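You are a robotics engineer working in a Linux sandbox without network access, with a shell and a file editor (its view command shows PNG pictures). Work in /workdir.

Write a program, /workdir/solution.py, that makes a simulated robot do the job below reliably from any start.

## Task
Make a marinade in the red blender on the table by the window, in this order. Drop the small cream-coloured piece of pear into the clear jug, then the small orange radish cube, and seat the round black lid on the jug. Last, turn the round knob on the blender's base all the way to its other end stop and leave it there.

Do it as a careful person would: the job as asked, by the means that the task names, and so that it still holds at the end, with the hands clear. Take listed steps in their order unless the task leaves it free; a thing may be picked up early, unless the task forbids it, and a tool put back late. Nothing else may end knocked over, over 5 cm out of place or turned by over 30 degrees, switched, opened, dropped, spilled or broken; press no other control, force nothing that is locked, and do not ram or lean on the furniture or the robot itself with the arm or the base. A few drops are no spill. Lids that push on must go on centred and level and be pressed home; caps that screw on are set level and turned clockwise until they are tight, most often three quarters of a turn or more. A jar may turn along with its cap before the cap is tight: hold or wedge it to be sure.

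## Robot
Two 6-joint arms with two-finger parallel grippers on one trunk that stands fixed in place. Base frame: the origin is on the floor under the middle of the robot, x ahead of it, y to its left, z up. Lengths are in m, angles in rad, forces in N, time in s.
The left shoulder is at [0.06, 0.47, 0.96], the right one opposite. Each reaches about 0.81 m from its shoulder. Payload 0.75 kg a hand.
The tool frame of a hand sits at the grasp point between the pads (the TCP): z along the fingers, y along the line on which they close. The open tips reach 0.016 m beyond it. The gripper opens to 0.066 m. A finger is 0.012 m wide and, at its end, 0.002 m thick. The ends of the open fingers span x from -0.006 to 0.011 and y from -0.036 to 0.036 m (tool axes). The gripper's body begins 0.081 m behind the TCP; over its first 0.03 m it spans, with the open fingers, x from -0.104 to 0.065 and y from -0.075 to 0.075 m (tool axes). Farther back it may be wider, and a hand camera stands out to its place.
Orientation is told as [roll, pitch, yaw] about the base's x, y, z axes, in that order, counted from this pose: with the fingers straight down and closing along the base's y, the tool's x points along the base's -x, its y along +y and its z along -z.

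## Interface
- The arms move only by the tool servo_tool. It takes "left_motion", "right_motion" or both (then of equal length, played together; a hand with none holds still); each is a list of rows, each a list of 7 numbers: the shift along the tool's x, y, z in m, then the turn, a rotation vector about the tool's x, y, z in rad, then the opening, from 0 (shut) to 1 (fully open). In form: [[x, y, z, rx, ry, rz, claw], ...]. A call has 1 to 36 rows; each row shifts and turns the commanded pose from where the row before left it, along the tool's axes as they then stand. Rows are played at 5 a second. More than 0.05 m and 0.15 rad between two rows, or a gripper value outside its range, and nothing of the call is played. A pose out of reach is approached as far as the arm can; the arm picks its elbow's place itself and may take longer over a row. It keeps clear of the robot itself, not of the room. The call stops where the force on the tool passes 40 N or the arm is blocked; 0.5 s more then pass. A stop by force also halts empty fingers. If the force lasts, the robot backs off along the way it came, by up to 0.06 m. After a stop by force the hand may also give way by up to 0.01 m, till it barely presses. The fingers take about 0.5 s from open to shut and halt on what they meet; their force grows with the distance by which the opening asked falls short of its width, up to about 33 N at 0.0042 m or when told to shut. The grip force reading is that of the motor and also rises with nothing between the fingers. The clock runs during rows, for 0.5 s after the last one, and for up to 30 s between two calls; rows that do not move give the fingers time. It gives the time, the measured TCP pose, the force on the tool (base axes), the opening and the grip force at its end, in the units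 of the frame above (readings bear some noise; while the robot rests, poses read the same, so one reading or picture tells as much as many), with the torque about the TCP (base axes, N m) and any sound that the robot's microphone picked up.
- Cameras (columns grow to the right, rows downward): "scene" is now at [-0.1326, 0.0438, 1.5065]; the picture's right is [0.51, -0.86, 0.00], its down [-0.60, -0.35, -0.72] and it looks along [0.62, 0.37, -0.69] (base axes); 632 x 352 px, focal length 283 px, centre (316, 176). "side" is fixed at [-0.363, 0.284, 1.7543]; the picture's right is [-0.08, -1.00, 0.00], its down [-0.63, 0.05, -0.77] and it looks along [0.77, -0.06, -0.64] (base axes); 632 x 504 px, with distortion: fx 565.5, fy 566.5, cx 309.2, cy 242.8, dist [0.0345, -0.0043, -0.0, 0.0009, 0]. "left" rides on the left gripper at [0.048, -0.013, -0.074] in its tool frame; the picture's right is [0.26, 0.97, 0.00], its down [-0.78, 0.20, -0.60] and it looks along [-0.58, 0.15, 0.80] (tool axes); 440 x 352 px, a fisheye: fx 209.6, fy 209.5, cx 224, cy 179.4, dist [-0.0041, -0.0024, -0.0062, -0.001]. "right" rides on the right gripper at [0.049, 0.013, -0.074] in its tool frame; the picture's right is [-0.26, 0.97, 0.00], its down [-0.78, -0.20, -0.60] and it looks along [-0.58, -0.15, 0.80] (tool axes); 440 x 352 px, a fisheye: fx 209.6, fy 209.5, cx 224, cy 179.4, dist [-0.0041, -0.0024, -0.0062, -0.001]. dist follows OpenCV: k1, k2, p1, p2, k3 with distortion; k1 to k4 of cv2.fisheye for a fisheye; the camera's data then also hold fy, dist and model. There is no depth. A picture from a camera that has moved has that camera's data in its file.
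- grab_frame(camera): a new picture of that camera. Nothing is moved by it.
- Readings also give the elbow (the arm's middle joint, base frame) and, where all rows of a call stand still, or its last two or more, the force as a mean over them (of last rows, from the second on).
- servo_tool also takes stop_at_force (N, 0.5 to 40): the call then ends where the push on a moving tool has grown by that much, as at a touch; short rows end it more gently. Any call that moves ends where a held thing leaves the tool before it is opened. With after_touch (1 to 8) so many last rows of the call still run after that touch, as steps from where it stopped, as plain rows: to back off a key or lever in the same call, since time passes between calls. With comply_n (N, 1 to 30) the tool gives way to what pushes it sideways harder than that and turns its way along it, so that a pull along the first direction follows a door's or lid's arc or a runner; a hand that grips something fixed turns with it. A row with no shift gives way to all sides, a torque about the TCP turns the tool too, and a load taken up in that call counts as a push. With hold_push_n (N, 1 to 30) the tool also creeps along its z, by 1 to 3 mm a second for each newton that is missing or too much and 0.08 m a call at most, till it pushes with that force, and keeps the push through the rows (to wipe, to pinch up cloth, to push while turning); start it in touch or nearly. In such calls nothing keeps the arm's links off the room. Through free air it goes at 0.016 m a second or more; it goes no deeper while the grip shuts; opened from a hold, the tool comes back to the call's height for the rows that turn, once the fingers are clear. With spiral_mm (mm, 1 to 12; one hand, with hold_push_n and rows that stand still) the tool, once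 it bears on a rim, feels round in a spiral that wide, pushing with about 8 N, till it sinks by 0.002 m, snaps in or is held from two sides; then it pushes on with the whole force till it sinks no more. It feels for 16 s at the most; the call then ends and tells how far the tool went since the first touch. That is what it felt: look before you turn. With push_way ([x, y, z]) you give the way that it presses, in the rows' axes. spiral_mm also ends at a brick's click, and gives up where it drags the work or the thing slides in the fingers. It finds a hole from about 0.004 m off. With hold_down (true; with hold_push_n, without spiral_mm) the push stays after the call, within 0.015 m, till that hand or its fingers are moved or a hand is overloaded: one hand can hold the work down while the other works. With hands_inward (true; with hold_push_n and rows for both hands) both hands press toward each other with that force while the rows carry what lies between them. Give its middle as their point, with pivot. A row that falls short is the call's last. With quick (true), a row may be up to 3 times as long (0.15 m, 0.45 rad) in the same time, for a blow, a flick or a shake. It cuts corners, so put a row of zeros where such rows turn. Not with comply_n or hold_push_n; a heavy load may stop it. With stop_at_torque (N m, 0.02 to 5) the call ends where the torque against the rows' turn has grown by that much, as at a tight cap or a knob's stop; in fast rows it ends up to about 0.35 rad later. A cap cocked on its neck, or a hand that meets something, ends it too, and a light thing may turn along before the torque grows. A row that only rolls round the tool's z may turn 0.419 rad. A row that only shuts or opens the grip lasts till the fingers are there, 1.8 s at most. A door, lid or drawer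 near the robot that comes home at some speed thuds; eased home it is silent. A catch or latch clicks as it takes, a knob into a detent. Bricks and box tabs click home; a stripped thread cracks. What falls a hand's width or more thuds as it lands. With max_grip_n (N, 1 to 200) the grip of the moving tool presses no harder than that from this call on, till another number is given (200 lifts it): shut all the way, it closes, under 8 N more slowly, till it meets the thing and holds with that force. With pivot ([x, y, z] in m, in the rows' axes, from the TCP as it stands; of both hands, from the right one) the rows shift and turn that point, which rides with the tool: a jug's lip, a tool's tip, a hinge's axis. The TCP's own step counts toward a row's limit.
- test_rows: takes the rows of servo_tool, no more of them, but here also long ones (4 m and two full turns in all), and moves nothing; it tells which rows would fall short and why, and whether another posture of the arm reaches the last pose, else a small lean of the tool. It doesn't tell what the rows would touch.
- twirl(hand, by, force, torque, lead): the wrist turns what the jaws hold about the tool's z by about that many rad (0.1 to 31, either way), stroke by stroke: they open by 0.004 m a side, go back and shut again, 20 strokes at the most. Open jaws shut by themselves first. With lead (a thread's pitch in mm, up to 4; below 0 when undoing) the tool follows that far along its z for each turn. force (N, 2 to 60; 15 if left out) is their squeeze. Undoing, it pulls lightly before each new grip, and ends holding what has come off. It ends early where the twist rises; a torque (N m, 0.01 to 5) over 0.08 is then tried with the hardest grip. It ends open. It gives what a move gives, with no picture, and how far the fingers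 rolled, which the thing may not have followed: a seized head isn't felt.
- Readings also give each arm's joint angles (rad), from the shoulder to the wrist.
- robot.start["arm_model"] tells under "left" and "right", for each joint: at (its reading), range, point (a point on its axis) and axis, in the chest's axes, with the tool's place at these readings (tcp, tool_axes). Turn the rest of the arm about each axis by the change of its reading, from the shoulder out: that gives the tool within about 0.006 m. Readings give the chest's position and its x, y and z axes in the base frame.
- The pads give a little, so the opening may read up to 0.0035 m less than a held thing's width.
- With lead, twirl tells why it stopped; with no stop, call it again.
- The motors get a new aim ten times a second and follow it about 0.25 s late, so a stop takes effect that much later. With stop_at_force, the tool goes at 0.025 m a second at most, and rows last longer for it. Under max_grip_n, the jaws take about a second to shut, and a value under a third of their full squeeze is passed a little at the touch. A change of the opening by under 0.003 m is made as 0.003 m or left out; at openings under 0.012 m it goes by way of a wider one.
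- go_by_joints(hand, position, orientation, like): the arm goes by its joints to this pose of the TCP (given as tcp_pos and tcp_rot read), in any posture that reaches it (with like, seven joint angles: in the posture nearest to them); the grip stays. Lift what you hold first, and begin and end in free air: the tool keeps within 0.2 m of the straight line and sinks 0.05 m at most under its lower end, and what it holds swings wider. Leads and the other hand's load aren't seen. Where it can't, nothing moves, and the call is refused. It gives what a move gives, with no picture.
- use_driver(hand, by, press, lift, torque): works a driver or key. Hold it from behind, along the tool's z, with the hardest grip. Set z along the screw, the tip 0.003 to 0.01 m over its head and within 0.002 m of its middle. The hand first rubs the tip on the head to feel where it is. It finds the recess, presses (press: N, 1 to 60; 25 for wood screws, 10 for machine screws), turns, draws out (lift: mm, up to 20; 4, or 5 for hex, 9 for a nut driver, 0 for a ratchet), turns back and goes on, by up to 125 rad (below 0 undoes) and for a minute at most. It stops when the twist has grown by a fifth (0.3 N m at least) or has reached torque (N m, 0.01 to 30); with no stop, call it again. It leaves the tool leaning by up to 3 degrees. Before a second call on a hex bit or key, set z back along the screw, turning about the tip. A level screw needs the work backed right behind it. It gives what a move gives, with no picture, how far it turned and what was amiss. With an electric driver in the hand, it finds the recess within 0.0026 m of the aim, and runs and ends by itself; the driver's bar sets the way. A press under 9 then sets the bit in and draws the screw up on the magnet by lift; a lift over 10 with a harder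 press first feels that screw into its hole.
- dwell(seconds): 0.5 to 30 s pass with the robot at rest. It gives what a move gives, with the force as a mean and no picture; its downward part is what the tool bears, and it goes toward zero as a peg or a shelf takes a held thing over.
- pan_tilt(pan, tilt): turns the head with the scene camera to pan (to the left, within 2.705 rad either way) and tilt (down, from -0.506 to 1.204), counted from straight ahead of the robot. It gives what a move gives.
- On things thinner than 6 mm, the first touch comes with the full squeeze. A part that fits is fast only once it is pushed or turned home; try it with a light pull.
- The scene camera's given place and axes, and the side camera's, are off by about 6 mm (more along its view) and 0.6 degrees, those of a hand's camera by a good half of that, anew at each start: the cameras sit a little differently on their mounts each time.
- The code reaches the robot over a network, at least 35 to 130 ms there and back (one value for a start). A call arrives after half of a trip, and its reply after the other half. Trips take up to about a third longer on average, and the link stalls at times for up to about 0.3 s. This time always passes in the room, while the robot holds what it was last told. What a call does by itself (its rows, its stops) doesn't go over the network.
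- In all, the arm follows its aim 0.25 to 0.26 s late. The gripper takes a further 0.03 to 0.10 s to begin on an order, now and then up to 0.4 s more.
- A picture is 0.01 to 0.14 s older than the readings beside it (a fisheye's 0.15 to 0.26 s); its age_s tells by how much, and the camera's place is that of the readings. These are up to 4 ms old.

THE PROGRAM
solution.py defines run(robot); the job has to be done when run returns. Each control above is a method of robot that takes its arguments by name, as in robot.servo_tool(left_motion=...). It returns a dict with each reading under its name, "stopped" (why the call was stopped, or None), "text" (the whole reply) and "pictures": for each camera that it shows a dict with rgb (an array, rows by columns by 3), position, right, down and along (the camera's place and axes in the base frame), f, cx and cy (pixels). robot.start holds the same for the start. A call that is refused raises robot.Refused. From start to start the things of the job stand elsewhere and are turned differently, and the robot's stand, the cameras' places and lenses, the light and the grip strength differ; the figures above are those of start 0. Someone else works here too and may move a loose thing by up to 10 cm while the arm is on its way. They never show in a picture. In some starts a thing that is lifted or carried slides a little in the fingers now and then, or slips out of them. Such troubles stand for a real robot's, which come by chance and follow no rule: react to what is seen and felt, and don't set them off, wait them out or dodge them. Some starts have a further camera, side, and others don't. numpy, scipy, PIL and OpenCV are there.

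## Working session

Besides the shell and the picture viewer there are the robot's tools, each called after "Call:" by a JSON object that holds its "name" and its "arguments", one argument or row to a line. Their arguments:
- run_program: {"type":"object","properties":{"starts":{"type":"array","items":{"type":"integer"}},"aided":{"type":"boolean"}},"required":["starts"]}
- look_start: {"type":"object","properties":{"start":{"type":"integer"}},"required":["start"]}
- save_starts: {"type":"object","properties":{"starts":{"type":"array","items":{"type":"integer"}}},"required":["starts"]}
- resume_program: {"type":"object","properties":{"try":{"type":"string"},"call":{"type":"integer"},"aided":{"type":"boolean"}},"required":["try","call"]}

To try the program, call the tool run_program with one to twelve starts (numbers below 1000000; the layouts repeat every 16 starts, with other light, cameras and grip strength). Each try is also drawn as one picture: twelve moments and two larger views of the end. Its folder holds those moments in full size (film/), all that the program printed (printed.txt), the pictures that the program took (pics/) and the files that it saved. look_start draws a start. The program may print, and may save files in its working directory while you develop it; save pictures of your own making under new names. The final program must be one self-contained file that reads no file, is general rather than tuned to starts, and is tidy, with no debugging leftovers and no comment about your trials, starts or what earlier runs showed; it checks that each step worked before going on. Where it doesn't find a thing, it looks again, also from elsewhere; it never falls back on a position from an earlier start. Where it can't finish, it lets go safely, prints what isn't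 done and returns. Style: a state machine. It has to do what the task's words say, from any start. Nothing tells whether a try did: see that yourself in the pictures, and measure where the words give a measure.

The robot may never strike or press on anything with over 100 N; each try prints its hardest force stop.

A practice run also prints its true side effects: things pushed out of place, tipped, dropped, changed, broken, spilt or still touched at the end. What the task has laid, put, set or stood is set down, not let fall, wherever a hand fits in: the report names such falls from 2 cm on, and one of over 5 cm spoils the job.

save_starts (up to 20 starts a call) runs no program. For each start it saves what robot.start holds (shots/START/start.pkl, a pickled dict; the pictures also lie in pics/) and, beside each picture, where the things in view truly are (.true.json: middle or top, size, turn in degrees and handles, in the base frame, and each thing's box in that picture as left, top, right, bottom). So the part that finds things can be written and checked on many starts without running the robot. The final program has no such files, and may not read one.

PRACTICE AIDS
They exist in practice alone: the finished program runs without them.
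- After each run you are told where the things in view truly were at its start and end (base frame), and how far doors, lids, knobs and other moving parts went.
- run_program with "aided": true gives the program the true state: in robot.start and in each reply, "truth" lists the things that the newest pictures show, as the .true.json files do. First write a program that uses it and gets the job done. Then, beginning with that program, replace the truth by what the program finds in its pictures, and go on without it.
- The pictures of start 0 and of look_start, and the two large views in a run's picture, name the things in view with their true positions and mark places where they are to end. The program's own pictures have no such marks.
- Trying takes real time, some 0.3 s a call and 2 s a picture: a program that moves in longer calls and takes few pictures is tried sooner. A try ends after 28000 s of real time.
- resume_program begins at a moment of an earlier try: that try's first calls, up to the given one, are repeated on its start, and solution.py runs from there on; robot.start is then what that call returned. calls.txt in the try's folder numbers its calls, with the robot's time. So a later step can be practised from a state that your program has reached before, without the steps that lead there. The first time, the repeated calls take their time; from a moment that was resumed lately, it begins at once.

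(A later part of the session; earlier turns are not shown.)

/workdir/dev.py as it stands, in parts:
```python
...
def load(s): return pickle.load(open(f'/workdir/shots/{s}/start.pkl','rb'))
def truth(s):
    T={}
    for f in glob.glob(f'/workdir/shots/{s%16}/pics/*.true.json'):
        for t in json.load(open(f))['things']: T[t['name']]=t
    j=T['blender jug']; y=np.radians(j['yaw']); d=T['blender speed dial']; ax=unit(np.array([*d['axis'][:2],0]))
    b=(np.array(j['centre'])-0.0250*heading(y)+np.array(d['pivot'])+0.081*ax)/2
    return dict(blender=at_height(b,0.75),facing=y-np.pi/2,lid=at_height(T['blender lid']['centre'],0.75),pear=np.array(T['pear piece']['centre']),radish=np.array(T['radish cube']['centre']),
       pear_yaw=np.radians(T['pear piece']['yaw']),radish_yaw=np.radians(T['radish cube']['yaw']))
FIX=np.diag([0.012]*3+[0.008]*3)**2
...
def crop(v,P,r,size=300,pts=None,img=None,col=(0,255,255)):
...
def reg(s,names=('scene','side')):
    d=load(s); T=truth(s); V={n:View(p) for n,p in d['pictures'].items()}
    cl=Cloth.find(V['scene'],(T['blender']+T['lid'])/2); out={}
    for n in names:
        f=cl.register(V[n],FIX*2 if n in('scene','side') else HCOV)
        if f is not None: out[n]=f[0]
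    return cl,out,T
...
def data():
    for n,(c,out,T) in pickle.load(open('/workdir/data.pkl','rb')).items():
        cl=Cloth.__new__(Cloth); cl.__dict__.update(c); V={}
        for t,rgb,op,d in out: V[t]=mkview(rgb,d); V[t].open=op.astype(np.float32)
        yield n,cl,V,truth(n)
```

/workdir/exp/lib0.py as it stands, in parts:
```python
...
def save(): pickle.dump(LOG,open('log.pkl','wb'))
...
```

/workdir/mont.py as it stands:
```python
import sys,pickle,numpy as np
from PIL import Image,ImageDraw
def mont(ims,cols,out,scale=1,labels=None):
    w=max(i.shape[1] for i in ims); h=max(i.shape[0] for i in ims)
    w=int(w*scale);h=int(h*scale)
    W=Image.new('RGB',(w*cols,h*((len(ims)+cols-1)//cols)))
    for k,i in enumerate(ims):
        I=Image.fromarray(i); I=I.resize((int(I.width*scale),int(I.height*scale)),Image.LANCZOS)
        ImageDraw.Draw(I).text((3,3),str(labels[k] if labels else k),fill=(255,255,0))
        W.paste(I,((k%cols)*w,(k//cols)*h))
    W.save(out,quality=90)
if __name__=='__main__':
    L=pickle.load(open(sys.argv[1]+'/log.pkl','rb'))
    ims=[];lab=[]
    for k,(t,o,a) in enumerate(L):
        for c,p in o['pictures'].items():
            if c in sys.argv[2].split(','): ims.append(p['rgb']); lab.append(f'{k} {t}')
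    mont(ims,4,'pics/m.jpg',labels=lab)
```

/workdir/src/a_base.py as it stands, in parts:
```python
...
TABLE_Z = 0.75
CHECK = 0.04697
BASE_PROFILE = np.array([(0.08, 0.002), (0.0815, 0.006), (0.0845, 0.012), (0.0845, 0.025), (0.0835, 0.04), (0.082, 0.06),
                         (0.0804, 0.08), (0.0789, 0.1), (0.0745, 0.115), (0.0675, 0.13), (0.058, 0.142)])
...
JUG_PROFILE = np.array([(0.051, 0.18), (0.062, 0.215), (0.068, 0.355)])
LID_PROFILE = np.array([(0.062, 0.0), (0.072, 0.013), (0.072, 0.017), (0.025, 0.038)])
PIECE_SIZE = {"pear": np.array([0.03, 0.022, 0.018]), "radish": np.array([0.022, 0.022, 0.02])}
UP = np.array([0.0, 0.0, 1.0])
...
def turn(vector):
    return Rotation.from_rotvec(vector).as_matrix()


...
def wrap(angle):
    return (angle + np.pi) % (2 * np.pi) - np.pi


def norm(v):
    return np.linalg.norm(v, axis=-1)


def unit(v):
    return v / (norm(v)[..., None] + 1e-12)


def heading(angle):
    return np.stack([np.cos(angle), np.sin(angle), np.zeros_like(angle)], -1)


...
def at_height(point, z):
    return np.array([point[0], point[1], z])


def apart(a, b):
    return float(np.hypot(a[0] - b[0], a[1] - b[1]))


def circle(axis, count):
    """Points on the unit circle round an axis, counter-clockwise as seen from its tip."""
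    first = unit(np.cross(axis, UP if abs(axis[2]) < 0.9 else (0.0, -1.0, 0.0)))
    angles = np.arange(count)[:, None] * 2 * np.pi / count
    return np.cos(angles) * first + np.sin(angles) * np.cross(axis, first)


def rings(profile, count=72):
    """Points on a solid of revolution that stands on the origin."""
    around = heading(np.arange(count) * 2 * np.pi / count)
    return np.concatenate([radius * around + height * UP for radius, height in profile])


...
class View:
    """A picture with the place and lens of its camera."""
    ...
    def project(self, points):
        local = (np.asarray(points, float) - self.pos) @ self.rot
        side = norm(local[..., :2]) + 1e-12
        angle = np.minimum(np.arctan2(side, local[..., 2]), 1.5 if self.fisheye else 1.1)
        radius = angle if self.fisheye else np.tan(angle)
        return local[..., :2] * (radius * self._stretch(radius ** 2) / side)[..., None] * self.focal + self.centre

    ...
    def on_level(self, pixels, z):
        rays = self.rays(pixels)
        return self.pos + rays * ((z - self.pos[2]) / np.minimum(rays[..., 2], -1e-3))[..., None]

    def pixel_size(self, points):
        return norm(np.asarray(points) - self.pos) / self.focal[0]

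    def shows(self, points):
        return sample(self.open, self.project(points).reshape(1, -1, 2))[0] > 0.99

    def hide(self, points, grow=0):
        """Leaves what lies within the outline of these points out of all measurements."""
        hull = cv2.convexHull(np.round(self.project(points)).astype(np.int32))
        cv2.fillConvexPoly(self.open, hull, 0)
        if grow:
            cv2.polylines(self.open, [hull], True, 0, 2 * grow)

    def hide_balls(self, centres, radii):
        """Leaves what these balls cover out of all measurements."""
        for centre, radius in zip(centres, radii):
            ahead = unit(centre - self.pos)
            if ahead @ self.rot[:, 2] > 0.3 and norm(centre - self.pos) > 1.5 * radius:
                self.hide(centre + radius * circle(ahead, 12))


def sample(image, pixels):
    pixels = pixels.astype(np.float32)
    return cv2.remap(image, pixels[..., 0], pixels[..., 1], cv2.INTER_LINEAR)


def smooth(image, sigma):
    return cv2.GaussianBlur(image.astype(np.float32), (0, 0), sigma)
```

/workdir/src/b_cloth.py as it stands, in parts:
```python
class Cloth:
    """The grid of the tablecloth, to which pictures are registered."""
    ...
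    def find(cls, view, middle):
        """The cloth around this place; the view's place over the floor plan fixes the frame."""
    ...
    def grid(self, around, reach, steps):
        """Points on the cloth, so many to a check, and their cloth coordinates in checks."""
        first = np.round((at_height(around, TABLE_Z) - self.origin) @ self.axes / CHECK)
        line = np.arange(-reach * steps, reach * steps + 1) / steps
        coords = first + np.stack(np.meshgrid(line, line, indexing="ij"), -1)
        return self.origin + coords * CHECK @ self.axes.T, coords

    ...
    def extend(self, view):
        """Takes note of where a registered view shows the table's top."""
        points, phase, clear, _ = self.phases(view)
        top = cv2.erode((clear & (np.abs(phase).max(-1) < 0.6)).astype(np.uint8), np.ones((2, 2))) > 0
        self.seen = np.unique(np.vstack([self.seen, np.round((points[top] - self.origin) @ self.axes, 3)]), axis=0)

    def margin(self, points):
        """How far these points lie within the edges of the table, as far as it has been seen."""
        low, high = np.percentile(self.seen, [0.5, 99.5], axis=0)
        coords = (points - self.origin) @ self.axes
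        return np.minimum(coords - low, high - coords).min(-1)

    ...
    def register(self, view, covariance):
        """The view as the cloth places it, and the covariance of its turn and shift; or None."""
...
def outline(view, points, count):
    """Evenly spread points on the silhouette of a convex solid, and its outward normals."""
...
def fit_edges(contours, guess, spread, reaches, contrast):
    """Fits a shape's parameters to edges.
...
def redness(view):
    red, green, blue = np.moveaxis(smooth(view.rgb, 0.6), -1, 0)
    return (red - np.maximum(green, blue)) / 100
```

```bash
cd /workdir
cat > src/c_things.py <<'E'


# ---------------------------------------------------------------------------------------------
# The pieces of pear and radish
# ---------------------------------------------------------------------------------------------
def piece_cue(view, kind):
    """An image in which the piece is brighter than the cloth, and the pixels that may be either."""
    red, green, blue = np.moveaxis(np.log(smooth(view.rgb, 0.6) + 20), -1, 0)
    if kind == "radish":
        return np.minimum(red - green, 2 * (green - blue)), view.open
    return red, view.open * cv2.erode(((red - green < 0.2) & (green > 3.9)).astype(np.float32), np.ones((3, 3)))


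def piece_hints(view, cloth, cue):
    """Where on the table blobs of a piece's size break the cloth's pattern, the strongest first."""
    steps = 12
    pixels = view.project(cloth.grid(cloth.middle, cloth.REACH, steps)[0])
    known = sample(cue[1], pixels) > 0.99
    level = sample(cue[0], pixels) * known
    inner, outer = (smooth(level, sigma) / (smooth(known, sigma) + 1e-6) for sigma in (1.3, 4))
    blob = np.where(known & (smooth(known, 2.5) > 0.6), inner - outer, -9)
    neighbours = np.sort([np.roll(blob, (a * steps, b * steps), (0, 1))
                          for a, b in itertools.product((-1, 0, 1), repeat=2) if a or b], 0)
    count = (neighbours > -9).sum(0)
    score = (blob - np.take_along_axis(neighbours, (7 - count // 4)[None], 0)[0]) * (count > 0)
    peaks = (score == cv2.dilate(score, np.ones((9, 9)))) & (score > 0.02)
    places = view.on_level(pixels[peaks][np.argsort(-score[peaks])], TABLE_Z + 0.012)
    return list(places[(cloth.margin(places) > -0.03) & (unit(places - view.pos)[:, 2] < -0.65)])


def match_piece(view, cloth, kind, cue, hint):
    """How well a piece shows next to the hint (about 1 at best), its middle and its yaw.

    A piece has a closed outline that the cloth doesn't explain, outshines the white checks,
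    and hides the stripes.
    """
    steps, size = 32, PIECE_SIZE[kind]
    behind = view.on_level(view.project(hint), TABLE_Z)
    points, coords = cloth.grid(behind, 2, steps)
    pixels, away = view.project(points), norm(points - behind)
    level, known, shown = sample(cue[0], pixels), sample(cue[1], pixels) > 0.99, sample(view.open, pixels) > 0.99
    stripes = smooth(np.sign(np.round(np.cos(2 * np.pi * coords), 6)).sum(-1), 0.5 + view.pixel_size(hint) * steps / CHECK)
    slope, pattern = (np.array(np.gradient(smooth(image, 0.8))) for image in (level, stripes))
    shared, steepness = (slope * pattern).sum(0), (pattern ** 2).sum(0)
    around = known & (away > 0.022)
    borders, white = around & (steepness > steepness.max() / 4), around & (stripes > 1.6) & (away < 0.06)
    if borders.sum() < 100 or white.sum() < 20:
        return 0.0, hint, 0.0
    contrast = np.percentile(shared[borders] / steepness[borders], 75)
    slope *= shown * np.clip(1 - contrast * shared / ((slope ** 2).sum(0) + 1e-9), 0, 1)
    slope /= np.hypot(np.hypot(*slope), 0.02)
    closure = -np.gradient(slope[0], axis=0) - np.gradient(slope[1], axis=1)
    corners = np.array([(i * x, j * y, z) for i, j in itertools.product((-1, 1), repeat=2) for x, y, z in (
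        (0.5, 0.3, 0), (0.33, 0.5, 0), (0.4, 0.2, 0.5), (0.25, 0.38, 0.5), (0.4, 0.35, -0.35))]) * size
    fits = []
    for yaw in np.radians(np.arange(0, 180 if kind == "pear" else 90, 10)):
        shadow = view.on_level(view.project(hint + corners @ turn(yaw * UP).T), TABLE_Z) - behind
        hull = cv2.convexHull(np.round(16 * (24 + shadow @ cloth.axes[:, ::-1] * steps / CHECK)).astype(np.int32))
        inside = cv2.fillConvexPoly(np.zeros((49, 49), np.uint8), hull, 255, cv2.LINE_AA, 4) / 255
        fit = cv2.filter2D(closure, -1, inside * 16 / cv2.arcLength(hull, True)) * (away < 0.015)
        fits.append((fit.max(), np.unravel_index(np.argmax(fit), fit.shape), yaw))
    score, peak, yaw = max(fits)
    core = norm((points - points[peak]) @ turn(yaw * UP) / (size - 0.005)) < 0.55
    shine = np.median(level[core]) - np.percentile(level[white], 85) - (0.25 if kind == "radish" else 0)
    striped = (shared[core].sum() + 0.5 * contrast) / (max(contrast, 0.2) * (steepness[core].sum() + 1))
    score += 2 * min(shine, 0.05) - 0.4 * max(striped, 0)
    return score * shown[core].all(), view.on_level(pixels[peak], TABLE_Z + size[2] / 2), yaw


def find_piece(view, cloth, kind, expected=None):
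    """The best matches in a view, the best first."""
    cue = piece_cue(view, kind)
    hints = piece_hints(view, cloth, cue)[:10] + ([] if expected is None else [expected])
    return sorted((match_piece(view, cloth, kind, cue, hint) for hint in hints), key=lambda match: -match[0])
E
cat > t_p2.py <<'E'
from dev import *
B=pickle.load(open('/tmp/B.pkl','rb'))
def prep():
  for n,cl,V,T in data():
    off=B[n]-T['blender']; cl.seen=np.zeros((0,2)); V.pop('drop',None)
    for t,v in V.items():
        if v.registered: cl.extend(v)
        v.hide(B[n]+rings(BASE_PROFILE+(0.002,0)),1); v.hide(B[n]+rings(JUG_PROFILE),2); v.hide(T['lid']+off+rings(LID_PROFILE),2)
        v.hide_balls([B[n]+0.095*heading(T['facing'])+0.085*UP],[0.025])
    yield n,cl,V,T,off
if __name__=='__main__':
  R=[];kind=sys.argv[1]; k=2 if kind=='pear' else 4
  for n,cl,V,T,off in prep():
        s='%2d '%n
        for t,v in V.items():
            P=T[kind]+off; vis=v.shows(P+0.015*heading(np.arange(8.))).all(); ang=np.degrees(np.arccos(-unit(P-v.pos)[2]))
            M=find_piece(v,cl,kind); tr=[m for m in M if apart(m[1],P)<0.012]; fa=[m for m in M if apart(m[1],P)>0.02]
            if vis and ang<45:
                s+='| %s a%d '%(t[:3]+t[-4:],ang)+('MISS' if not tr else '%.2f e%.0f y%d '%(tr[0][0],1000*apart(tr[0][1],P),np.degrees(wrap((tr[0][2]-T[kind+'_yaw'])*k)/k)))
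            R+=[(m[0],crop(v,m[1],0.07,140),'%d %s %.2f'%(n,t[:3]+t[-4:],m[0])) for m in fa if m[0]>0.3]
        print(s)
  R.sort(key=lambda r:-r[0]); print(len(R)); mont([r[1] for r in R[:24]],12,'pics/m_%s.jpg'%kind,labels=[r[2] for r in R[:24]])
E
(python3 t_p2.py pear > /tmp/a.txt &  python3 t_p2.py radish > /tmp/b.txt; wait); cat /tmp/a.txt /tmp/b.txt; python3 -c "
from PIL import Image
a,b=Image.open('pics/m_pear.jpg'),Image.open('pics/m_radish.jpg'); W=Image.new('RGB',(a.width,a.height+b.height)); W.paste(a,(0,0)); W.paste(b,(0,a.height)); W.save('pics/m.jpg')"
```

```text
 1 | peahigh a9 0.90 e2 y-1 | peanear a18 0.91 e3 y-1 | obsrver a36 0.81 e3 y-11 | scecene a34 MISS
12 | peanear a7 0.92 e2 y-7 | radhigh a22 0.98 e2 y-7 | dia0.10 a22 0.84 e3 y-7 | scecene a38 0.47 e12 y62 
15 | peahigh a11 0.78 e2 y4 | peanear a19 0.88 e2 y-6 | radhigh a27 0.79 e2 y-6 | radnear a43 0.63 e4 y-6 | obsrver a43 0.49 e4 y73 | scecene a41 0.69 e2 y4 
 6 | peanear a2 1.00 e3 y-4 | obsrver a24 1.06 e2 y-4 | dia0.10 a21 0.98 e2 y-4 | scecene a38 0.51 e3 y-4 
10 | peahigh a11 0.97 e2 y-3 | peanear a20 0.93 e2 y-3 | radhigh a43 0.91 e0 y-3 | obsrver a18 0.98 e1 y-3 | scecene a32 0.36 e2 y27 
11 | peahigh a10 0.94 e2 y-4 | peanear a13 0.92 e2 y-4 | obsrver a31 0.98 e3 y-4 | scecene a28 0.90 e3 y-4 
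13 | lidhigh a43 0.87 e1 y1 | dia0.10 a34 0.50 e2 y-8 | scecene a31 0.28 e8 y52 
14 | peahigh a10 1.05 e2 y-9 | peanear a20 0.97 e1 y1 | obsrver a24 0.99 e3 y-9 | scecene a29 0.93 e3 y1 
16 | peahigh a10 0.94 e1 y-13 | peanear a19 0.84 e1 y-13 | obsrver a27 0.94 e1 y-13 | lidhigh a44 0.90 e2 y-4 | scecene a30 0.61 e5 y-4 
18 | peahigh a10 0.73 e2 y4 | peanear a18 0.60 e2 y-6 | obsrver a36 0.74 e5 y-6 | scecene a30 0.46 e7 y13 
24 | peahigh a11 0.95 e2 y1 | peanear a6 0.88 e1 y-8 | scecene a31 0.25 e4 y-8 
 3 | obsrver a25 1.08 e1 y-4 | lidhigh a41 1.08 e0 y-4 | dia0.10 a32 0.57 e9 y76 | scecene a31 0.03 e11 y-83 
 4 | obsrver a36 0.41 e1 y0 | lidhigh a42 0.78 e3 y0 | dia0.10 a27 0.53 e6 y80 | dia0.05 a42 MISS| scecene a30 0.44 e8 y80 
 5 | peahigh a14 1.01 e1 y-3 | radhigh a21 1.02 e1 y-3 | obsrver a31 0.94 e1 y-22 | dia0.10 a22 1.00 e0 y-3 | scecene a30 1.03 e3 y-3 
 7 | peahigh a11 0.98 e2 y-11 | peanear a20 0.92 e1 y-11 | obsrver a26 0.92 e3 y-1 | scecene a29 0.87 e1 y-1 
 9 | peahigh a11 1.02 e1 y-7 | peanear a20 0.93 e0 y-7 | scecene a32 MISS
80
 1 | radhigh a13 1.10 e2 y-14 | radnear a31 1.05 e1 y-4 | obsrver a19 1.05 e1 y-14 | scecene a33 0.99 e4 y-34 
12 | radhigh a17 0.88 e3 y1 | radnear a9 0.80 e3 y-9 | obsrver a43 0.68 e2 y1 | dia0.10 a33 0.80 e3 y1 | scecene a36 0.66 e6 y10 
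15 | peahigh a8 1.08 e2 y0 | radhigh a12 1.05 e1 y0 | radnear a18 1.08 e2 y0 | obsrver a39 0.90 e3 y0 | scecene a37 0.87 e2 y0 
 6 | peahigh a33 1.08 e2 y1 | peanear a27 1.02 e4 y1 | obsrver a27 1.07 e5 y-18 | dia0.10 a31 1.08 e3 y-9 | scecene a41 0.98 e4 y1 
10 | peahigh a30 1.06 e3 y11 | radnear a2 0.99 e2 y-8 | obsrver a36 0.98 e3 y2 | dia0.10 a31 1.09 e3 y2 | scecene a36 0.93 e2 y21 
11 | peahigh a34 1.07 e5 y-3 | radhigh a10 0.97 e3 y6 | radnear a2 0.95 e3 y-3 | obsrver a42 1.03 e7 y-3 | scecene a31 0.90 e5 y-13 
13 | radhigh a10 0.90 e1 y-36 | radnear a16 0.83 e1 y-6 | obsrver a21 1.00 e1 y-36 | dia0.10 a37 0.91 e2 y2 | scecene a29 0.99 e1 y2 
14 | peahigh a23 0.62 e2 y3 | peanear a41 0.48 e4 y34 | obsrver a24 0.79 e4 y-16 | dia0.10 a37 0.78 e2 y3 | scecene a32 0.46 e3 y-6 
16 | peahigh a23 1.04 e2 y6 | peanear a40 0.96 e1 y-3 | radnear a0 1.10 e1 y-3 | obsrver a27 0.79 e2 y-3 | dia0.10 a23 1.06 e1 y-3 | scecene a34 0.72 e3 y-13 
18 | peahigh a31 1.09 e4 y-3 | radhigh a14 1.11 e2 y-3 | obsrver a27 1.01 e3 y-43 | scecene a32 1.04 e2 y-3 
24 | radhigh a11 1.01 e1 y-11 | radnear a22 1.03 e1 y0 | scecene a33 0.76 e1 y9 
 3 | radhigh a15 1.08 e1 y-10 | radnear a14 1.03 e1 y0 | obsrver a40 1.00 e2 y0 | dia0.10 a41 0.99 e1 y-10 | scecene a31 0.72 e1 y9 
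 4 | peahigh a28 1.11 e2 y4 | obsrver a32 1.09 e3 y-15 | dia0.10 a29 1.11 e2 y-5 | scecene a30 1.07 e4 y-36 
 5 | radhigh a11 1.07 e3 y-9 | radnear a22 1.08 e3 y-9 | obsrver a16 1.06 e3 y1 | scecene a30 0.78 e5 y1 
 7 | peahigh a33 1.08 e5 y17 | radhigh a12 1.04 e4 y6 | radnear a33 1.01 e4 y-3 | obsrver a13 1.04 e4 y17 | scecene a32 0.83 e6 y17 
 9 | radhigh a15 1.10 e2 y0 | radnear a36 1.05 e3 y0 | scecene a33 0.90 e4 y-11 
1
```

View /workdir/pics/m.jpg

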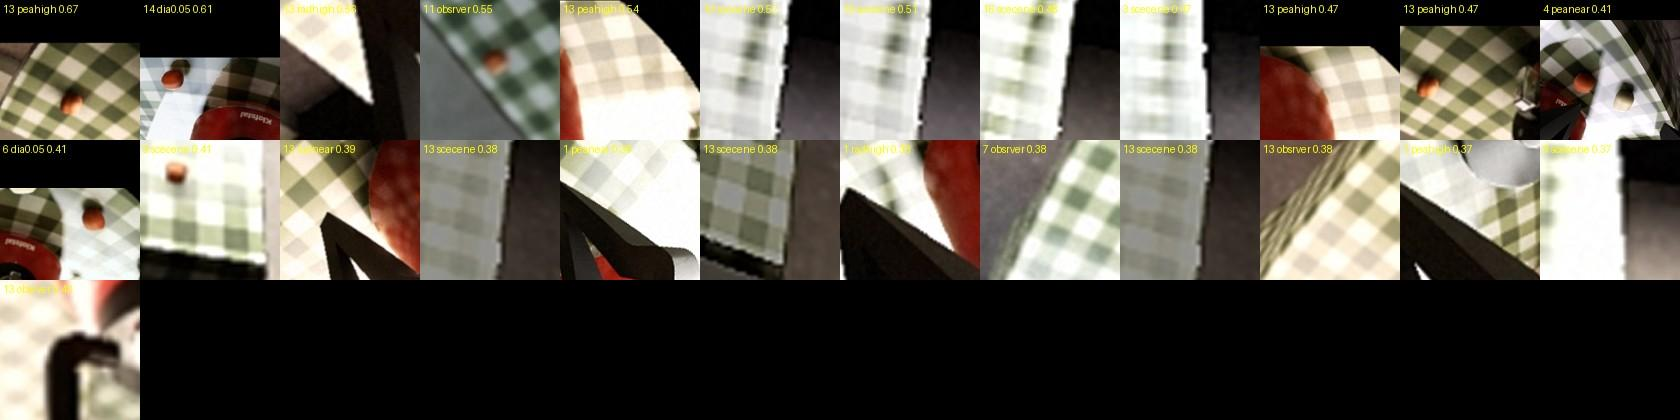

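```bash
cd /workdir && python3 - <<'E'
s=open('src/c_things.py').read()
s=s.replace("return score * shown[core].all(), view","return score * (shown[core].all() and known[core].mean() > 0.75), view")
s+='''

# ---------------------------------------------------------------------------------------------
# The blender
# ---------------------------------------------------------------------------------------------
class Blender:
    """Where the blender stands and which way its dial faces."""

    DISC_RADIUS, DISC_REACH, DIAL_HEIGHT, DIAL_RISE = 0.036, 0.081, 0.085, 0.06

    def __init__(self, foot, facing):
        self.foot, self.facing = at_height(foot, TABLE_Z), facing
        self.mouth = self.foot + JUG_PROFILE[-1, 1] * UP
        self.outward = unit(heading(facing) + self.DIAL_RISE * UP)
        self.disc = self.foot + self.DISC_REACH * heading(facing) + self.DIAL_HEIGHT * UP

    @staticmethod
    def spot(view):
        """The foot under the largest red patch of the base's size, roughly; or None."""
        red, green, blue = np.moveaxis(smooth(view.rgb, 1.0), -1, 0)
        mask = cv2.morphologyEx((red > 1.6 * np.maximum(green, blue) + 8).astype(np.uint8), cv2.MORPH_CLOSE, np.ones((5, 5)))
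        best, largest = None, 0.003
        for left, top, width, height, area in cv2.connectedComponentsWithStats(mask)[2][1:]:
            middle = view.on_level((left + width / 2, top + height / 2), TABLE_Z + 0.065)
            scale = view.pixel_size(middle)
            if 0.1 < width * scale < 0.3 and area * scale ** 2 > largest and norm(middle[:2]) < 1.3:
                best, largest = at_height(middle, TABLE_Z), area * scale ** 2
        return best

    @classmethod
    def fit(cls, views, foot, facing=None, reach=0.02):
        """The blender that the views show within reach of this foot, and how well they agree."""
        images = [redness(view) for view in views]
        base = rings(BASE_PROFILE)

        def contours(value, with_disc):
            blender = cls(value[:2], value[2])
            for view, image in zip(views, images):
                points, normals = outline(view, blender.foot + base, 100)
                lateral = unit(np.cross(UP, blender.foot - view.pos))
                inward = -((points - blender.foot) @ lateral / 0.085)[:, None] * lateral
                slopes = np.stack(np.broadcast_arrays((1, 0, 0), (0, 1, 0), 0, inward), 1)
                yield view, image, points + value[3] * inward, normals, slopes
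                if with_disc and unit(view.pos - blender.disc) @ blender.outward > 0.3:
                    points, normals = outline(view, blender.disc_points(), 48)
                    slopes = np.stack(np.broadcast_arrays((1, 0, 0), (0, 1, 0), np.cross(UP, points - blender.foot), 0), 1)
                    yield view, -image, points, normals, slopes

        reaches = [r for r in (0.04, 0.02, 0.01, 0.005) if r <= reach]
        value = fit_edges(lambda v: contours(v, False), (*foot[:2], 0, 0.001), (reach, reach, 1, 0.001), reaches, 0.12)[0]
        angles = np.radians(np.arange(0, 360, 3)) if facing is None else facing + np.radians(np.arange(-30, 31, 3))
        value[2] = max(angles, key=lambda a: sum(cls(value[:2], a).disc_contrast(*pair) for pair in zip(views, images)))
        value, _, agree = fit_edges(lambda v: contours(v, True), value, (0.005, 0.005, 0.05, 0.001), (0.005, 0.003, 0.003), 0.12)
        return cls(value[:2], value[2]), agree

    def disc_points(self):
        rim = self.DISC_RADIUS * circle(self.outward, 48)
        sunk = (rim @ heading(self.facing + np.pi / 2)) ** 2 / (2 * self.DISC_REACH)
        return self.disc + np.concatenate([rim, rim - sunk[:, None] * self.outward])

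    def disc_contrast(self, view, image):
        """How much redder it is round the dial's black disc than on it."""
        if unit(view.pos - self.disc) @ self.outward < 0.15:
            return 0.0
        rim = circle(self.outward, 24)
        points = self.disc + np.stack([0.03 * rim, 0.043 * rim - 0.008 * self.outward])
        inner, outer = sample(np.clip(image, 0, 0.3), view.project(points))
        return np.sum((outer - inner) * view.shows(points[0]) * view.shows(points[1]))

    def hide(self, view):
        for profile in (BASE_PROFILE + (0.002, 0), JUG_PROFILE):
            view.hide(self.foot + rings(profile, 24), 1)
        view.hide_balls([self.disc + 0.014 * self.outward], [0.024])


# ---------------------------------------------------------------------------------------------
# The lid
# ---------------------------------------------------------------------------------------------
def darkness(view):
    return -np.log(smooth(view.rgb.mean(-1), 0.6) + 30)


def find_lid(view, cloth):
    """The foot of the lid on the table, and how well it shows (1 at best)."""
    steps, radius, height = 10, LID_PROFILE[1, 0], 0.015
    image = darkness(view)
    points = cloth.grid(cloth.middle, cloth.REACH, steps)[0]
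    pixels = view.project(points + height * UP)
    slope = np.array(np.gradient(smooth(sample(image, pixels), 1.0)))
    slope *= (sample(view.open, pixels) > 0.99) / np.hypot(np.hypot(*slope), 0.08)
    closure = -np.gradient(slope[0], axis=0) - np.gradient(slope[1], axis=1)
    size = radius * steps / CHECK
    disc = np.clip(size + 0.5 - np.hypot(*np.mgrid[-20:21, -20:21]), 0, 1) / (2 * np.pi * size)
    fit = cv2.filter2D(closure, -1, disc) * (cloth.margin(points) > 0)
    around = heading(np.arange(72) * np.pi / 36)

    def contours(value):
        rim = at_height(value, TABLE_Z + height) + value[2] * around
        normals = unit(view.project(rim + 0.001 * around) - view.project(rim))
        yield view, image, rim, normals, np.stack(np.broadcast_arrays((1, 0, 0), (0, 1, 0), around), 1)

    first = points[np.unravel_index(np.argmax(fit), fit.shape)]
    value, _, agree = fit_edges(contours, (*first[:2], radius), (0.01, 0.01, 0.001), (0.008, 0.004, 0.003), 0.2)
    find_lid.dbg=(agree,value[2])
    return at_height(value, TABLE_Z), fit.max()
'''
open('src/c_things.py','w').write(s)
E
cat > t_b.py <<'E'
from dev import *
# scene pictures of 40 starts
for n in range(40):
    T=truth(n); v=View(load(n)['pictures']['scene']); t=time.time()
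    f=Blender.spot(v); cl=Cloth.find(v,f); v=cl.register(v,FIX*2)[0]; cl.extend(v)
    b,a=Blender.fit([v],Blender.spot(v)); b.hide(v); L,sc=find_lid(v,cl)
    print(n,((f-T['blender'])[:2]*1000).round(0),((b.foot-T['blender'])[:2]*1000).round(1),'fac %.1f agree %.2f'%(np.degrees(wrap(b.facing-T['facing'])),a),' lid',((L-T['lid']-b.foot+T['blender'])[:2]*1000).round(1),'%.2f'%sc,np.round(find_lid.dbg,4),'margins',cl.margin(np.array([T['pear'],T['radish'],T['lid']])).round(3),'%.1fs'%(time.time()-t))
E
python3 t_b.py
```

```text
0 [-39. -16.] [0.3 2.5] fac 1.4 agree 0.58  lid [-35.3 -13.7] 0.70 [0.12   0.0719] margins [0.02  0.09  0.104] 0.9s
1 [-36.   6.] [ 5.8 11.8] fac 2.5 agree 0.64  lid [-41.8 -18. ] 0.62 [0.0987 0.072 ] margins [0.078 0.068 0.211] 0.9s
2 [-20.  -5.] [4.2 3.8] fac -2.3 agree 0.64  lid [-5.1 -4. ] 0.60 [0.4892 0.0726] margins [0.009 0.073 0.2  ] 0.8s
3 [-36.  -0.] [-0.6  7. ] fac 0.9 agree 0.61  lid [-15.5 -14.2] 0.60 [0.1783 0.0718] margins [0.026 0.035 0.061] 0.8s
4 [-44.  -4.] [-59.3  -2.3] fac 85.0 agree 0.15  lid [47.5  0.5] 0.63 [0.5972 0.0729] margins [0.006 0.028 0.078] 0.8s
5 [ -6. -15.] [ 2.  -7.8] fac -1.3 agree 0.63  lid [-27.7 -11.8] 0.62 [0.25   0.0719] margins [ 0.019 -0.005  0.058] 0.8s
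6 [-27.   2.] [12.4 -7.3] fac -3.7 agree 0.46  lid [-7.2 -2.2] 0.50 [0.4185 0.0722] margins [0.018 0.033 0.024] 0.8s
7 [-37.  -1.] [-3.   6.4] fac -0.4 agree 0.52  lid [-3.8 -2.5] 0.59 [0.5717 0.072 ] margins [0.028 0.066 0.066] 0.9s
8 [-31. -17.] [-8.1 -2.5] fac -0.5 agree 0.66  lid [-5.9 -3.6] 0.56 [0.4722 0.0722] margins [-0.005  0.041  0.18 ] 0.9s
9 [-36. -13.] [-1.2 -5.5] fac -1.1 agree 0.60  lid [414.6 131.2] 0.48 [0.1632 0.072 ] margins [0.036 0.038 0.019] 0.8s
10 [-41.  -5.] [-1.8  4.4] fac 0.4 agree 0.67  lid [-6.6 -3.6] 0.59 [0.4795 0.0724] margins [0.071 0.111 0.07 ] 0.9s
11 [-17. -11.] [ 1.6 -2.5] fac 0.3 agree 0.61  lid [-44.6 -22.3] 0.66 [0.2615 0.0719] margins [ 0.042 -0.007  0.16 ] 0.8s
12 [-12. -29.] [ 9.3 -9.3] fac -1.1 agree 0.46  lid [-4.   1.5] 0.65 [0.4654 0.0723] margins [-0.019 -0.002  0.024] 0.8s
13 [-27. -16.] [6.3 5.7] fac 0.9 agree 0.63  lid [-26.1 -13.3] 0.61 [0.3399 0.0716] margins [0.03  0.018 0.078] 0.9s
14 [-26. -19.] [ 7.  -6.8] fac -0.2 agree 0.66  lid [-46.3 -19.8] 0.64 [0.2971 0.0719] margins [-0.023  0.042  0.161] 0.8s
15 [-9. 28.] [10.7  2.8] fac -2.2 agree 0.49  lid [-8.1  5.8] 0.62 [0.5616 0.0723] margins [0.039 0.029 0.135] 0.8s
16 [-39.  -8.] [-0.1  7. ] fac 0.3 agree 0.66  lid [-27.  -12.9] 0.62 [0.1589 0.0721] margins [0.02  0.09  0.104] 0.9s
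17 [-44.   3.] [-35.8   7.5] fac -64.0 agree 0.19  lid [34.1 -4.1] 0.64 [0.6389 0.0726] margins [0.077 0.066 0.24 ] 0.9s
18 [-28.  -7.] [-1.3 -0.9] fac -0.2 agree 0.63  lid [-36.7 -12.3] 0.66 [0.1597 0.072 ] margins [0.013 0.078 0.204] 0.8s
19 [-40.  -3.] [-4.2  3.7] fac 2.9 agree 0.61  lid [-6.1 -2.7] 0.64 [0.6055 0.072 ] margins [0.031 0.038 0.067] 0.8s
20 [-22.  -9.] [-1.1  4.2] fac 0.2 agree 0.60  lid [-42.2 -17.6] 0.62 [0.2935 0.0722] margins [0.001 0.023 0.072] 0.8s
21 [-39.  -8.] [1.5 0.5] fac -0.9 agree 0.61  lid [-3.  -3.3] 0.61 [0.6448 0.0732] margins [ 0.019 -0.006  0.06 ] 0.8s
22 [-23. -15.] [ 5.3 -2.8] fac -2.1 agree 0.52  lid [-5.1 -2.3] 0.59 [0.486  0.0724] margins [0.025 0.04  0.031] 0.8s
23 [-22. -13.] [1.1 3.2] fac -0.4 agree 0.59  lid [-3.9 -1. ] 0.61 [0.5316 0.0721] margins [0.025 0.051 0.062] 0.9s
24 [-30. -18.] [7.3 1.8] fac 0.4 agree 0.58  lid [-7.7 -4.2] 0.57 [0.5097 0.0723] margins [-0.02   0.04   0.167] 0.8s
25 [-25. -14.] [-5.5 -2.7] fac 0.1 agree 0.63  lid [367.6 128.5] 0.59 [0.2698 0.0719] margins [0.041 0.041 0.026] 0.8s
26 [-23.  -7.] [ 9.4 -1.8] fac 0.1 agree 0.64  lid [-2.3 -0.5] 0.64 [0.7693 0.0741] margins [0.06  0.099 0.057] 0.9s
27 [-31.  -8.] [5.4 2.4] fac 0.7 agree 0.66  lid [-8.4 -6.8] 0.58 [0.4899 0.0719] margins [ 0.038 -0.011  0.16 ] 0.9s
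28 [-24. -22.] [-1.4  1.1] fac 0.3 agree 0.64  lid [-7.1 -4.6] 0.62 [0.3704 0.0721] margins [-0.009  0.006  0.038] 0.9s
29 [-32.  -5.] [1.7 8.7] fac 0.5 agree 0.55  lid [-13.1 -13.5] 0.62 [0.2222 0.0718] margins [0.035 0.024 0.08 ] 0.9s
30 [-30. -17.] [12.1 -2.7] fac -1.0 agree 0.61  lid [-47.1 -14.8] 0.66 [0.2676 0.0718] margins [-0.029  0.036  0.156] 0.9s
31 [-23.  28.] [5.6 1.5] fac 0.6 agree 0.57  lid [-46.6  41.9] 0.59 [0.2615 0.0717] margins [0.036 0.027 0.132] 0.9s
32 [-33. -21.] [-6.3 -9.2] fac 0.2 agree 0.62  lid [-29.2 -15.7] 0.64 [0.2453 0.0721] margins [0.028 0.097 0.111] 0.9s
33 [-41.  -4.] [-7.9 -4.4] fac 0.4 agree 0.61  lid [-28.8 -18. ] 0.63 [0.2498 0.0718] margins [0.088 0.079 0.25 ] 0.9s
34 [-40.   1.] [-6.5 10.1] fac 0.3 agree 0.66  lid [-39.1 -19.8] 0.70 [0.3426 0.072 ] margins [0.02  0.083 0.213] 0.9s
35 [-18.  -6.] [14.3  4.4] fac 0.3 agree 0.64  lid [-4.8 -2.7] 0.58 [0.4799 0.0721] margins [0.012 0.021 0.047] 0.9s
36 [-17.   7.] [1.4 4.3] fac 0.4 agree 0.60  lid [-2.4 -1.8] 0.70 [0.6389 0.0725] margins [-0.002  0.021  0.066] 0.8s
37 [-36.  -6.] [0.8 3. ] fac -0.2 agree 0.71  lid [-21.  -17.8] 0.57 [0.2729 0.0719] margins [ 0.019 -0.005  0.059] 0.9s
38 [-27.  -4.] [0.8 6. ] fac -1.1 agree 0.50  lid [2.  2.4] 0.80 [0.6781 0.0717] margins [0.033 0.049 0.04 ] 0.9s
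39 [-23.  -4.] [-1.7  0.9] fac -0.6 agree 0.62  lid [-2.  -0.9] 0.64 [0.7929 0.0739] margins [0.028 0.056 0.066] 1.2s
```

```bash
cd /workdir && cat > t_b2.py <<'E'
from dev import *
B=pickle.load(open('/tmp/B.pkl','rb'))
for n,cl,V,T in data():
    cl.seen=np.zeros((0,2)); V.pop('drop',None)
    for v in V.values():
        if v.registered: cl.extend(v)
    b,a=Blender.fit(list(V.values()),B[n]); s='%2d %s %.1f %.2f'%(n,((b.foot-B[n])[:2]*1000).round(1),np.degrees(wrap(b.facing-T['facing'])),a)
    for t in ('scene','observer','dial 0.10','dial 0.05'):
        if t in V: c,a=Blender.fit([V[t]],B[n]+(0.005,0.005,0),b.facing,0.01); s+=' | %s %s %s %.2f'%(t[-4:],((c.foot-b.foot)[:2]*1000).round(1),((c.disc-b.disc)[:2]*1000).round(1),a)
    print(s); s='     '
    off=b.foot-T['blender']
    for t,v in V.items():
        b.hide(v); L,sc=find_lid(v,cl); e=(L-T['lid']-off)[:2]*1000
        s+=' | %s %s %.2f %.2f'%(t[:3]+t[-4:],e.round(1) if norm(e)<100 else 'X',sc,find_lid.dbg[0]) if sc>0.4 else ''
    print(s)
E
python3 t_b2.py
```

```text
 1 [-1.4  0.1] 0.4 0.50 | cene [3.4 0.3] [ 3.2 -3.2] 0.64 | rver [0.8 0.7] [0.8 0.3] 0.45 | 0.10 [ 2. -0.] [ 2.  -0.2] 0.47 | 0.05 [8.6 1.4] [ 8.5 -0.1] 0.41
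      | peahigh [-26.7 -17.7] 0.51 0.12 | lidhigh [-2.7  0.6] 0.67 0.67 | lidnear X 0.47 0.18 | dia0.10 [-35.6 -27.3] 0.63 0.23 | dia0.05 X 0.41 0.26 | scecene [-32.2 -14.4] 0.62 0.18
12 [-0.7 -0.2] -0.5 0.53 | cene [1.4 1.9] [1.3 2.9] 0.54 | rver [1.  4.6] [1.  4.5] 0.44 | 0.10 [ 0.2 -0.4] [ 0.2 -0.1] 0.53
      | peahigh [ 11.9 -13.1] 0.50 0.21 | obsrver [ 22.8 -23.5] 0.49 0.26 | lidhigh [3.2 2.3] 0.67 0.78 | lidnear X 0.56 0.26 | dia0.10 [ 8.7 16.1] 0.47 0.63 | scecene [-2.7  2.8] 0.65 0.44
15 [-0.2  1.6] 0.9 0.49 | cene [ 3.  -3.7] [ 8.3 -4.2] 0.49 | rver [ 2.4 -5.7] [ 7.2 -6.2] 0.41 | 0.10 [-0.3  0.5] [0.1 0.5] 0.55 | 0.05 [-0.6 -7. ] [-2.5 -6.9] 0.42
      | peanear [-40.1   9. ] 0.57 0.15 | radnear [-20.6   6.7] 0.62 0.25 | obsrver [-5.6  4.5] 0.62 0.41 | scecene [-5.5  2.5] 0.62 0.55
 6 [-1.1  0.7] -0.6 0.39 | cene [ 2.  -0.4] [3.9 1.3] 0.53 | rver [ 0.9 -0.6] [1.7 0.1] 0.52 | 0.10 [ 0.5 -0.3] [ 0.8 -0. ] 0.54 | 0.05 [ 7.5 -5.7] [ 7.1 -6. ] 0.30
      | peahigh [9.9 8.9] 0.57 0.44 | radhigh [-0.6 -1. ] 0.44 0.25 | radnear [-52.9 -11.6] 0.45 0.10 | obsrver [-0.8 -0.9] 0.61 0.38 | lidhigh X 0.44 0.22 | scecene [-2.8 -2.9] 0.50 0.42
10 [-1.1 -0.2] 0.1 0.44 | cene [1.9 0.1] [ 1.9 -0.1] 0.67 | rver [0.7 0.8] [0.7 0.6] 0.37 | 0.10 [1.8 0.1] [1.8 0.1] 0.48 | 0.05 [-0.3 -0.3] [-0.3 -0.2] 0.47
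      | radhigh X 0.45 0.21 | obsrver [-2.3 -3.1] 0.64 0.41 | lidhigh [-0.8 -1.3] 0.74 0.62 | lidnear X 0.41 0.17 | dia0.05 X 0.46 0.15 | scecene [-4.4 -3.4] 0.59 0.50
11 [-1. -0.] -0.5 0.44 | cene [ 2.4 -0.1] [ 2.4 -0.7] 0.61 | rver [-0.9  0.2] [-1.  -0.5] 0.45 | 0.10 [ 1.3 -0.1] [ 1.3 -0.1] 0.51 | 0.05 [ 6.8 -0.3] [6.8 0. ] 0.40
      | radhigh X 0.47 0.33 | obsrver [-1.2  1.2] 0.73 0.69 | lidhigh [ 1.6 -0.4] 0.72 0.71 | lidnear X 0.44 0.13 | dia0.10 [-11.1 -29. ] 0.46 0.12 | dia0.05 X 0.41 0.14 | scecene [-43.1 -23.4] 0.66 0.23
13 [-0.4 -0.1] 0.6 0.43 | cene [1.6 0.6] [ 1.6 -0.4] 0.67 | rver [1.  1.3] [1.  1.3] 0.38 | 0.10 [ 0.6 -0. ] [0.6 0.2] 0.60 | 0.05 [-5.4 -0.6] [-5.4  0.8] 0.49
      | lidhigh [-1.3  0.3] 0.74 0.74 | dia0.10 [-26.3 -26.9] 0.67 0.25 | scecene [-24.4 -13.2] 0.61 0.26
14 [-0.3  0. ] -0.6 0.49 | cene [2.  0.6] [2.  0.8] 0.70 | rver [0.7 0.8] [0.7 1.5] 0.38 | 0.10 [ 2. -0.] [2. 0.] 0.49 | 0.05 [10.4  3.4] [10.4  2.2] 0.31
      | lidhigh [ 0.9 -0.2] 0.71 0.83 | lidnear X 0.44 0.22 | dia0.10 [-56.4 -61.2] 0.58 0.11 | dia0.05 [-45.2 -60.5] 0.63 0.20 | scecene [-44.  -18.5] 0.64 0.30
16 [-0.6 -0. ] 0.7 0.46 | cene [ 1.9 -0.2] [1.9 0.2] 0.64 | rver [ 0.3 -0.4] [0.2 0.7] 0.37 | 0.10 [ 0.9 -0.2] [ 0.9 -0.7] 0.59 | 0.05 [6.9 1.7] [6.8 2.3] 0.42
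      | obsrver [-3.3  5.8] 0.62 0.44 | lidhigh [-0.2 -2.1] 0.69 0.66 | lidnear X 0.47 0.13 | scecene [-26.  -14.4] 0.62 0.22
18 [-1.2  0.1] -0.8 0.47 | cene [1.5 0.2] [ 1.5 -0.1] 0.66 | rver [0.6 2.2] [0.6 1.1] 0.37 | 0.10 [0.7 0.1] [ 0.7 -0.2] 0.57 | 0.05 [-4.2 -0.5] [-4.3 -1.7] 0.52
      | peahigh [-41.4  10.2] 0.52 0.08 | peanear [-34.2 -17.5] 0.63 0.11 | lidhigh [0.  0.3] 0.67 0.65 | lidnear X 0.47 0.08 | dia0.10 [-35.6 -20.6] 0.62 0.08 | dia0.05 [-22.7 -25.1] 0.60 0.16 | scecene [-35.5 -16. ] 0.66 0.23
24 [-1.4 -0.4] 0.2 0.42 | cene [3.1 0.5] [3.1 1. ] 0.66 | rver [0.6 1.3] [0.6 1. ] 0.44 | 0.10 [1.5 0.4] [1.5 0.4] 0.52 | 0.05 [7.5 2.8] [7.6 2.1] 0.32
      | peahigh [-17.3 -16.7] 0.58 0.11 | obsrver [-1.9 -6.3] 0.55 0.46 | lidhigh [0.6 0.8] 0.62 0.83 | lidnear X 0.47 0.20 | dia0.10 [-15.5 -37.1] 0.65 0.17 | scecene [-4.7 -3.5] 0.57 0.53
 3 [-0.6  0.4] 0.2 0.33 | cene [0.2 0. ] [ 0.2 -0.9] 0.63 | rver [ 1.  -1.4] [ 1.  -2.7] 0.39 | 0.10 [-0.9  0.2] [-0.9 -0.3] 0.45 | 0.05 [-5.4  0.5] [-5.4 -2.2] 0.40
      | obsrver [-12.4  -0.1] 0.65 0.12 | lidhigh [ 0.  -0.3] 0.66 0.50 | lidnear X 0.42 0.09 | dia0.10 [-21.5 -25.7] 0.56 0.12 | dia0.05 X 0.40 0.18 | scecene [-16.  -14.6] 0.60 0.20
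 4 [-0.2  0. ] 0.9 0.51 | cene [0.9 0.4] [ 0.8 -0.2] 0.66 | rver [0.3 1.5] [0.3 1.5] 0.49 | 0.10 [ 1.7 -0.2] [ 1.7 -0.2] 0.56 | 0.05 [9.9 2. ] [ 9.6 -1.6] 0.40
      | obsrver [-2.6 -3.8] 0.42 0.37 | lidhigh [-2.4 -0.1] 0.64 0.81 | lidnear X 0.42 0.16 | dia0.10 [-24.8 -22.5] 0.63 0.13 | dia0.05 [-19.1 -11.9] 0.40 0.39 | scecene [-4.4 -2.1] 0.63 0.60
 5 [-0.6 -0. ] -0.5 0.44 | cene [ 1.3 -0.4] [1.2 0.4] 0.67 | rver [0.5 0.7] [0.5 0.8] 0.50 | 0.10 [1.  0.1] [ 1.  -0.2] 0.52 | 0.05 [8.  1.2] [7.9 2. ] 0.38
      | obsrver [-0.9 -3.3] 0.43 0.43 | lidhigh [ 0.8 -0.8] 0.77 0.78 | dia0.10 [ 11.1 -79.6] 0.53 0.39 | dia0.05 X 0.42 0.24 | scecene [-26.9 -14.3] 0.62 0.29
 7 [-1.7  0.1] -0.2 0.42 | cene [1.1 0.4] [1.1 0.3] 0.54 | rver [1.4 0.5] [1.4 2. ] 0.41 | 0.10 [-0.3 -0.4] [-0.3 -0.3] 0.50 | 0.05 [9.2 2.5] [9.2 0.8] 0.35
      | peahigh X 0.41 0.12 | obsrver [-3.2 -2.3] 0.62 0.37 | lidhigh [ 0.3 -1.2] 0.70 0.70 | lidnear X 0.47 0.35 | dia0.05 X 0.60 0.32 | scecene [-3.1 -1.8] 0.59 0.53
 9 [-1.5 -0.4] -0.8 0.41 | cene [2.2 0.3] [2.2 1.2] 0.64 | rver [0.5 0.7] [0.5 0.8] 0.37 | 0.10 [2.1 0.5] [2.1 0.4] 0.53 | 0.05 [-1.8  0.1] [-1.7 -0.3] 0.44
      | obsrver [ 2.2 -1.2] 0.52 0.27 | lidhigh [1.9 0.8] 0.68 0.65 | lidnear [  9.9 -12.1] 0.40 0.38 | scecene X 0.48 0.16
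```

```bash
cd /workdir && cat > t_b3.py <<'E'
from dev import *
ims=[];lab=[]
for n in [0,1,3,5,6,9,11,13,14,15,20,25,31,12,28,22,38,7]:
    T=truth(n); v=View(load(n)['pictures']['scene']); cl=Cloth.find(v,T['blender']); v=cl.register(v,FIX*2)[0]
    r,g,b=np.moveaxis(np.log(smooth(v.rgb,0.6)+20),-1,0)
    ims+=[crop(v,T['lid'],0.16,200),crop(v,T['lid'],0.16,200,img=200+80*(g+3*(g-b)-5.5))]; lab+=[n,'']
mont(ims,8,'pics/m.jpg',labels=lab)
E
python3 t_b3.py
```

```text
(no output)
```

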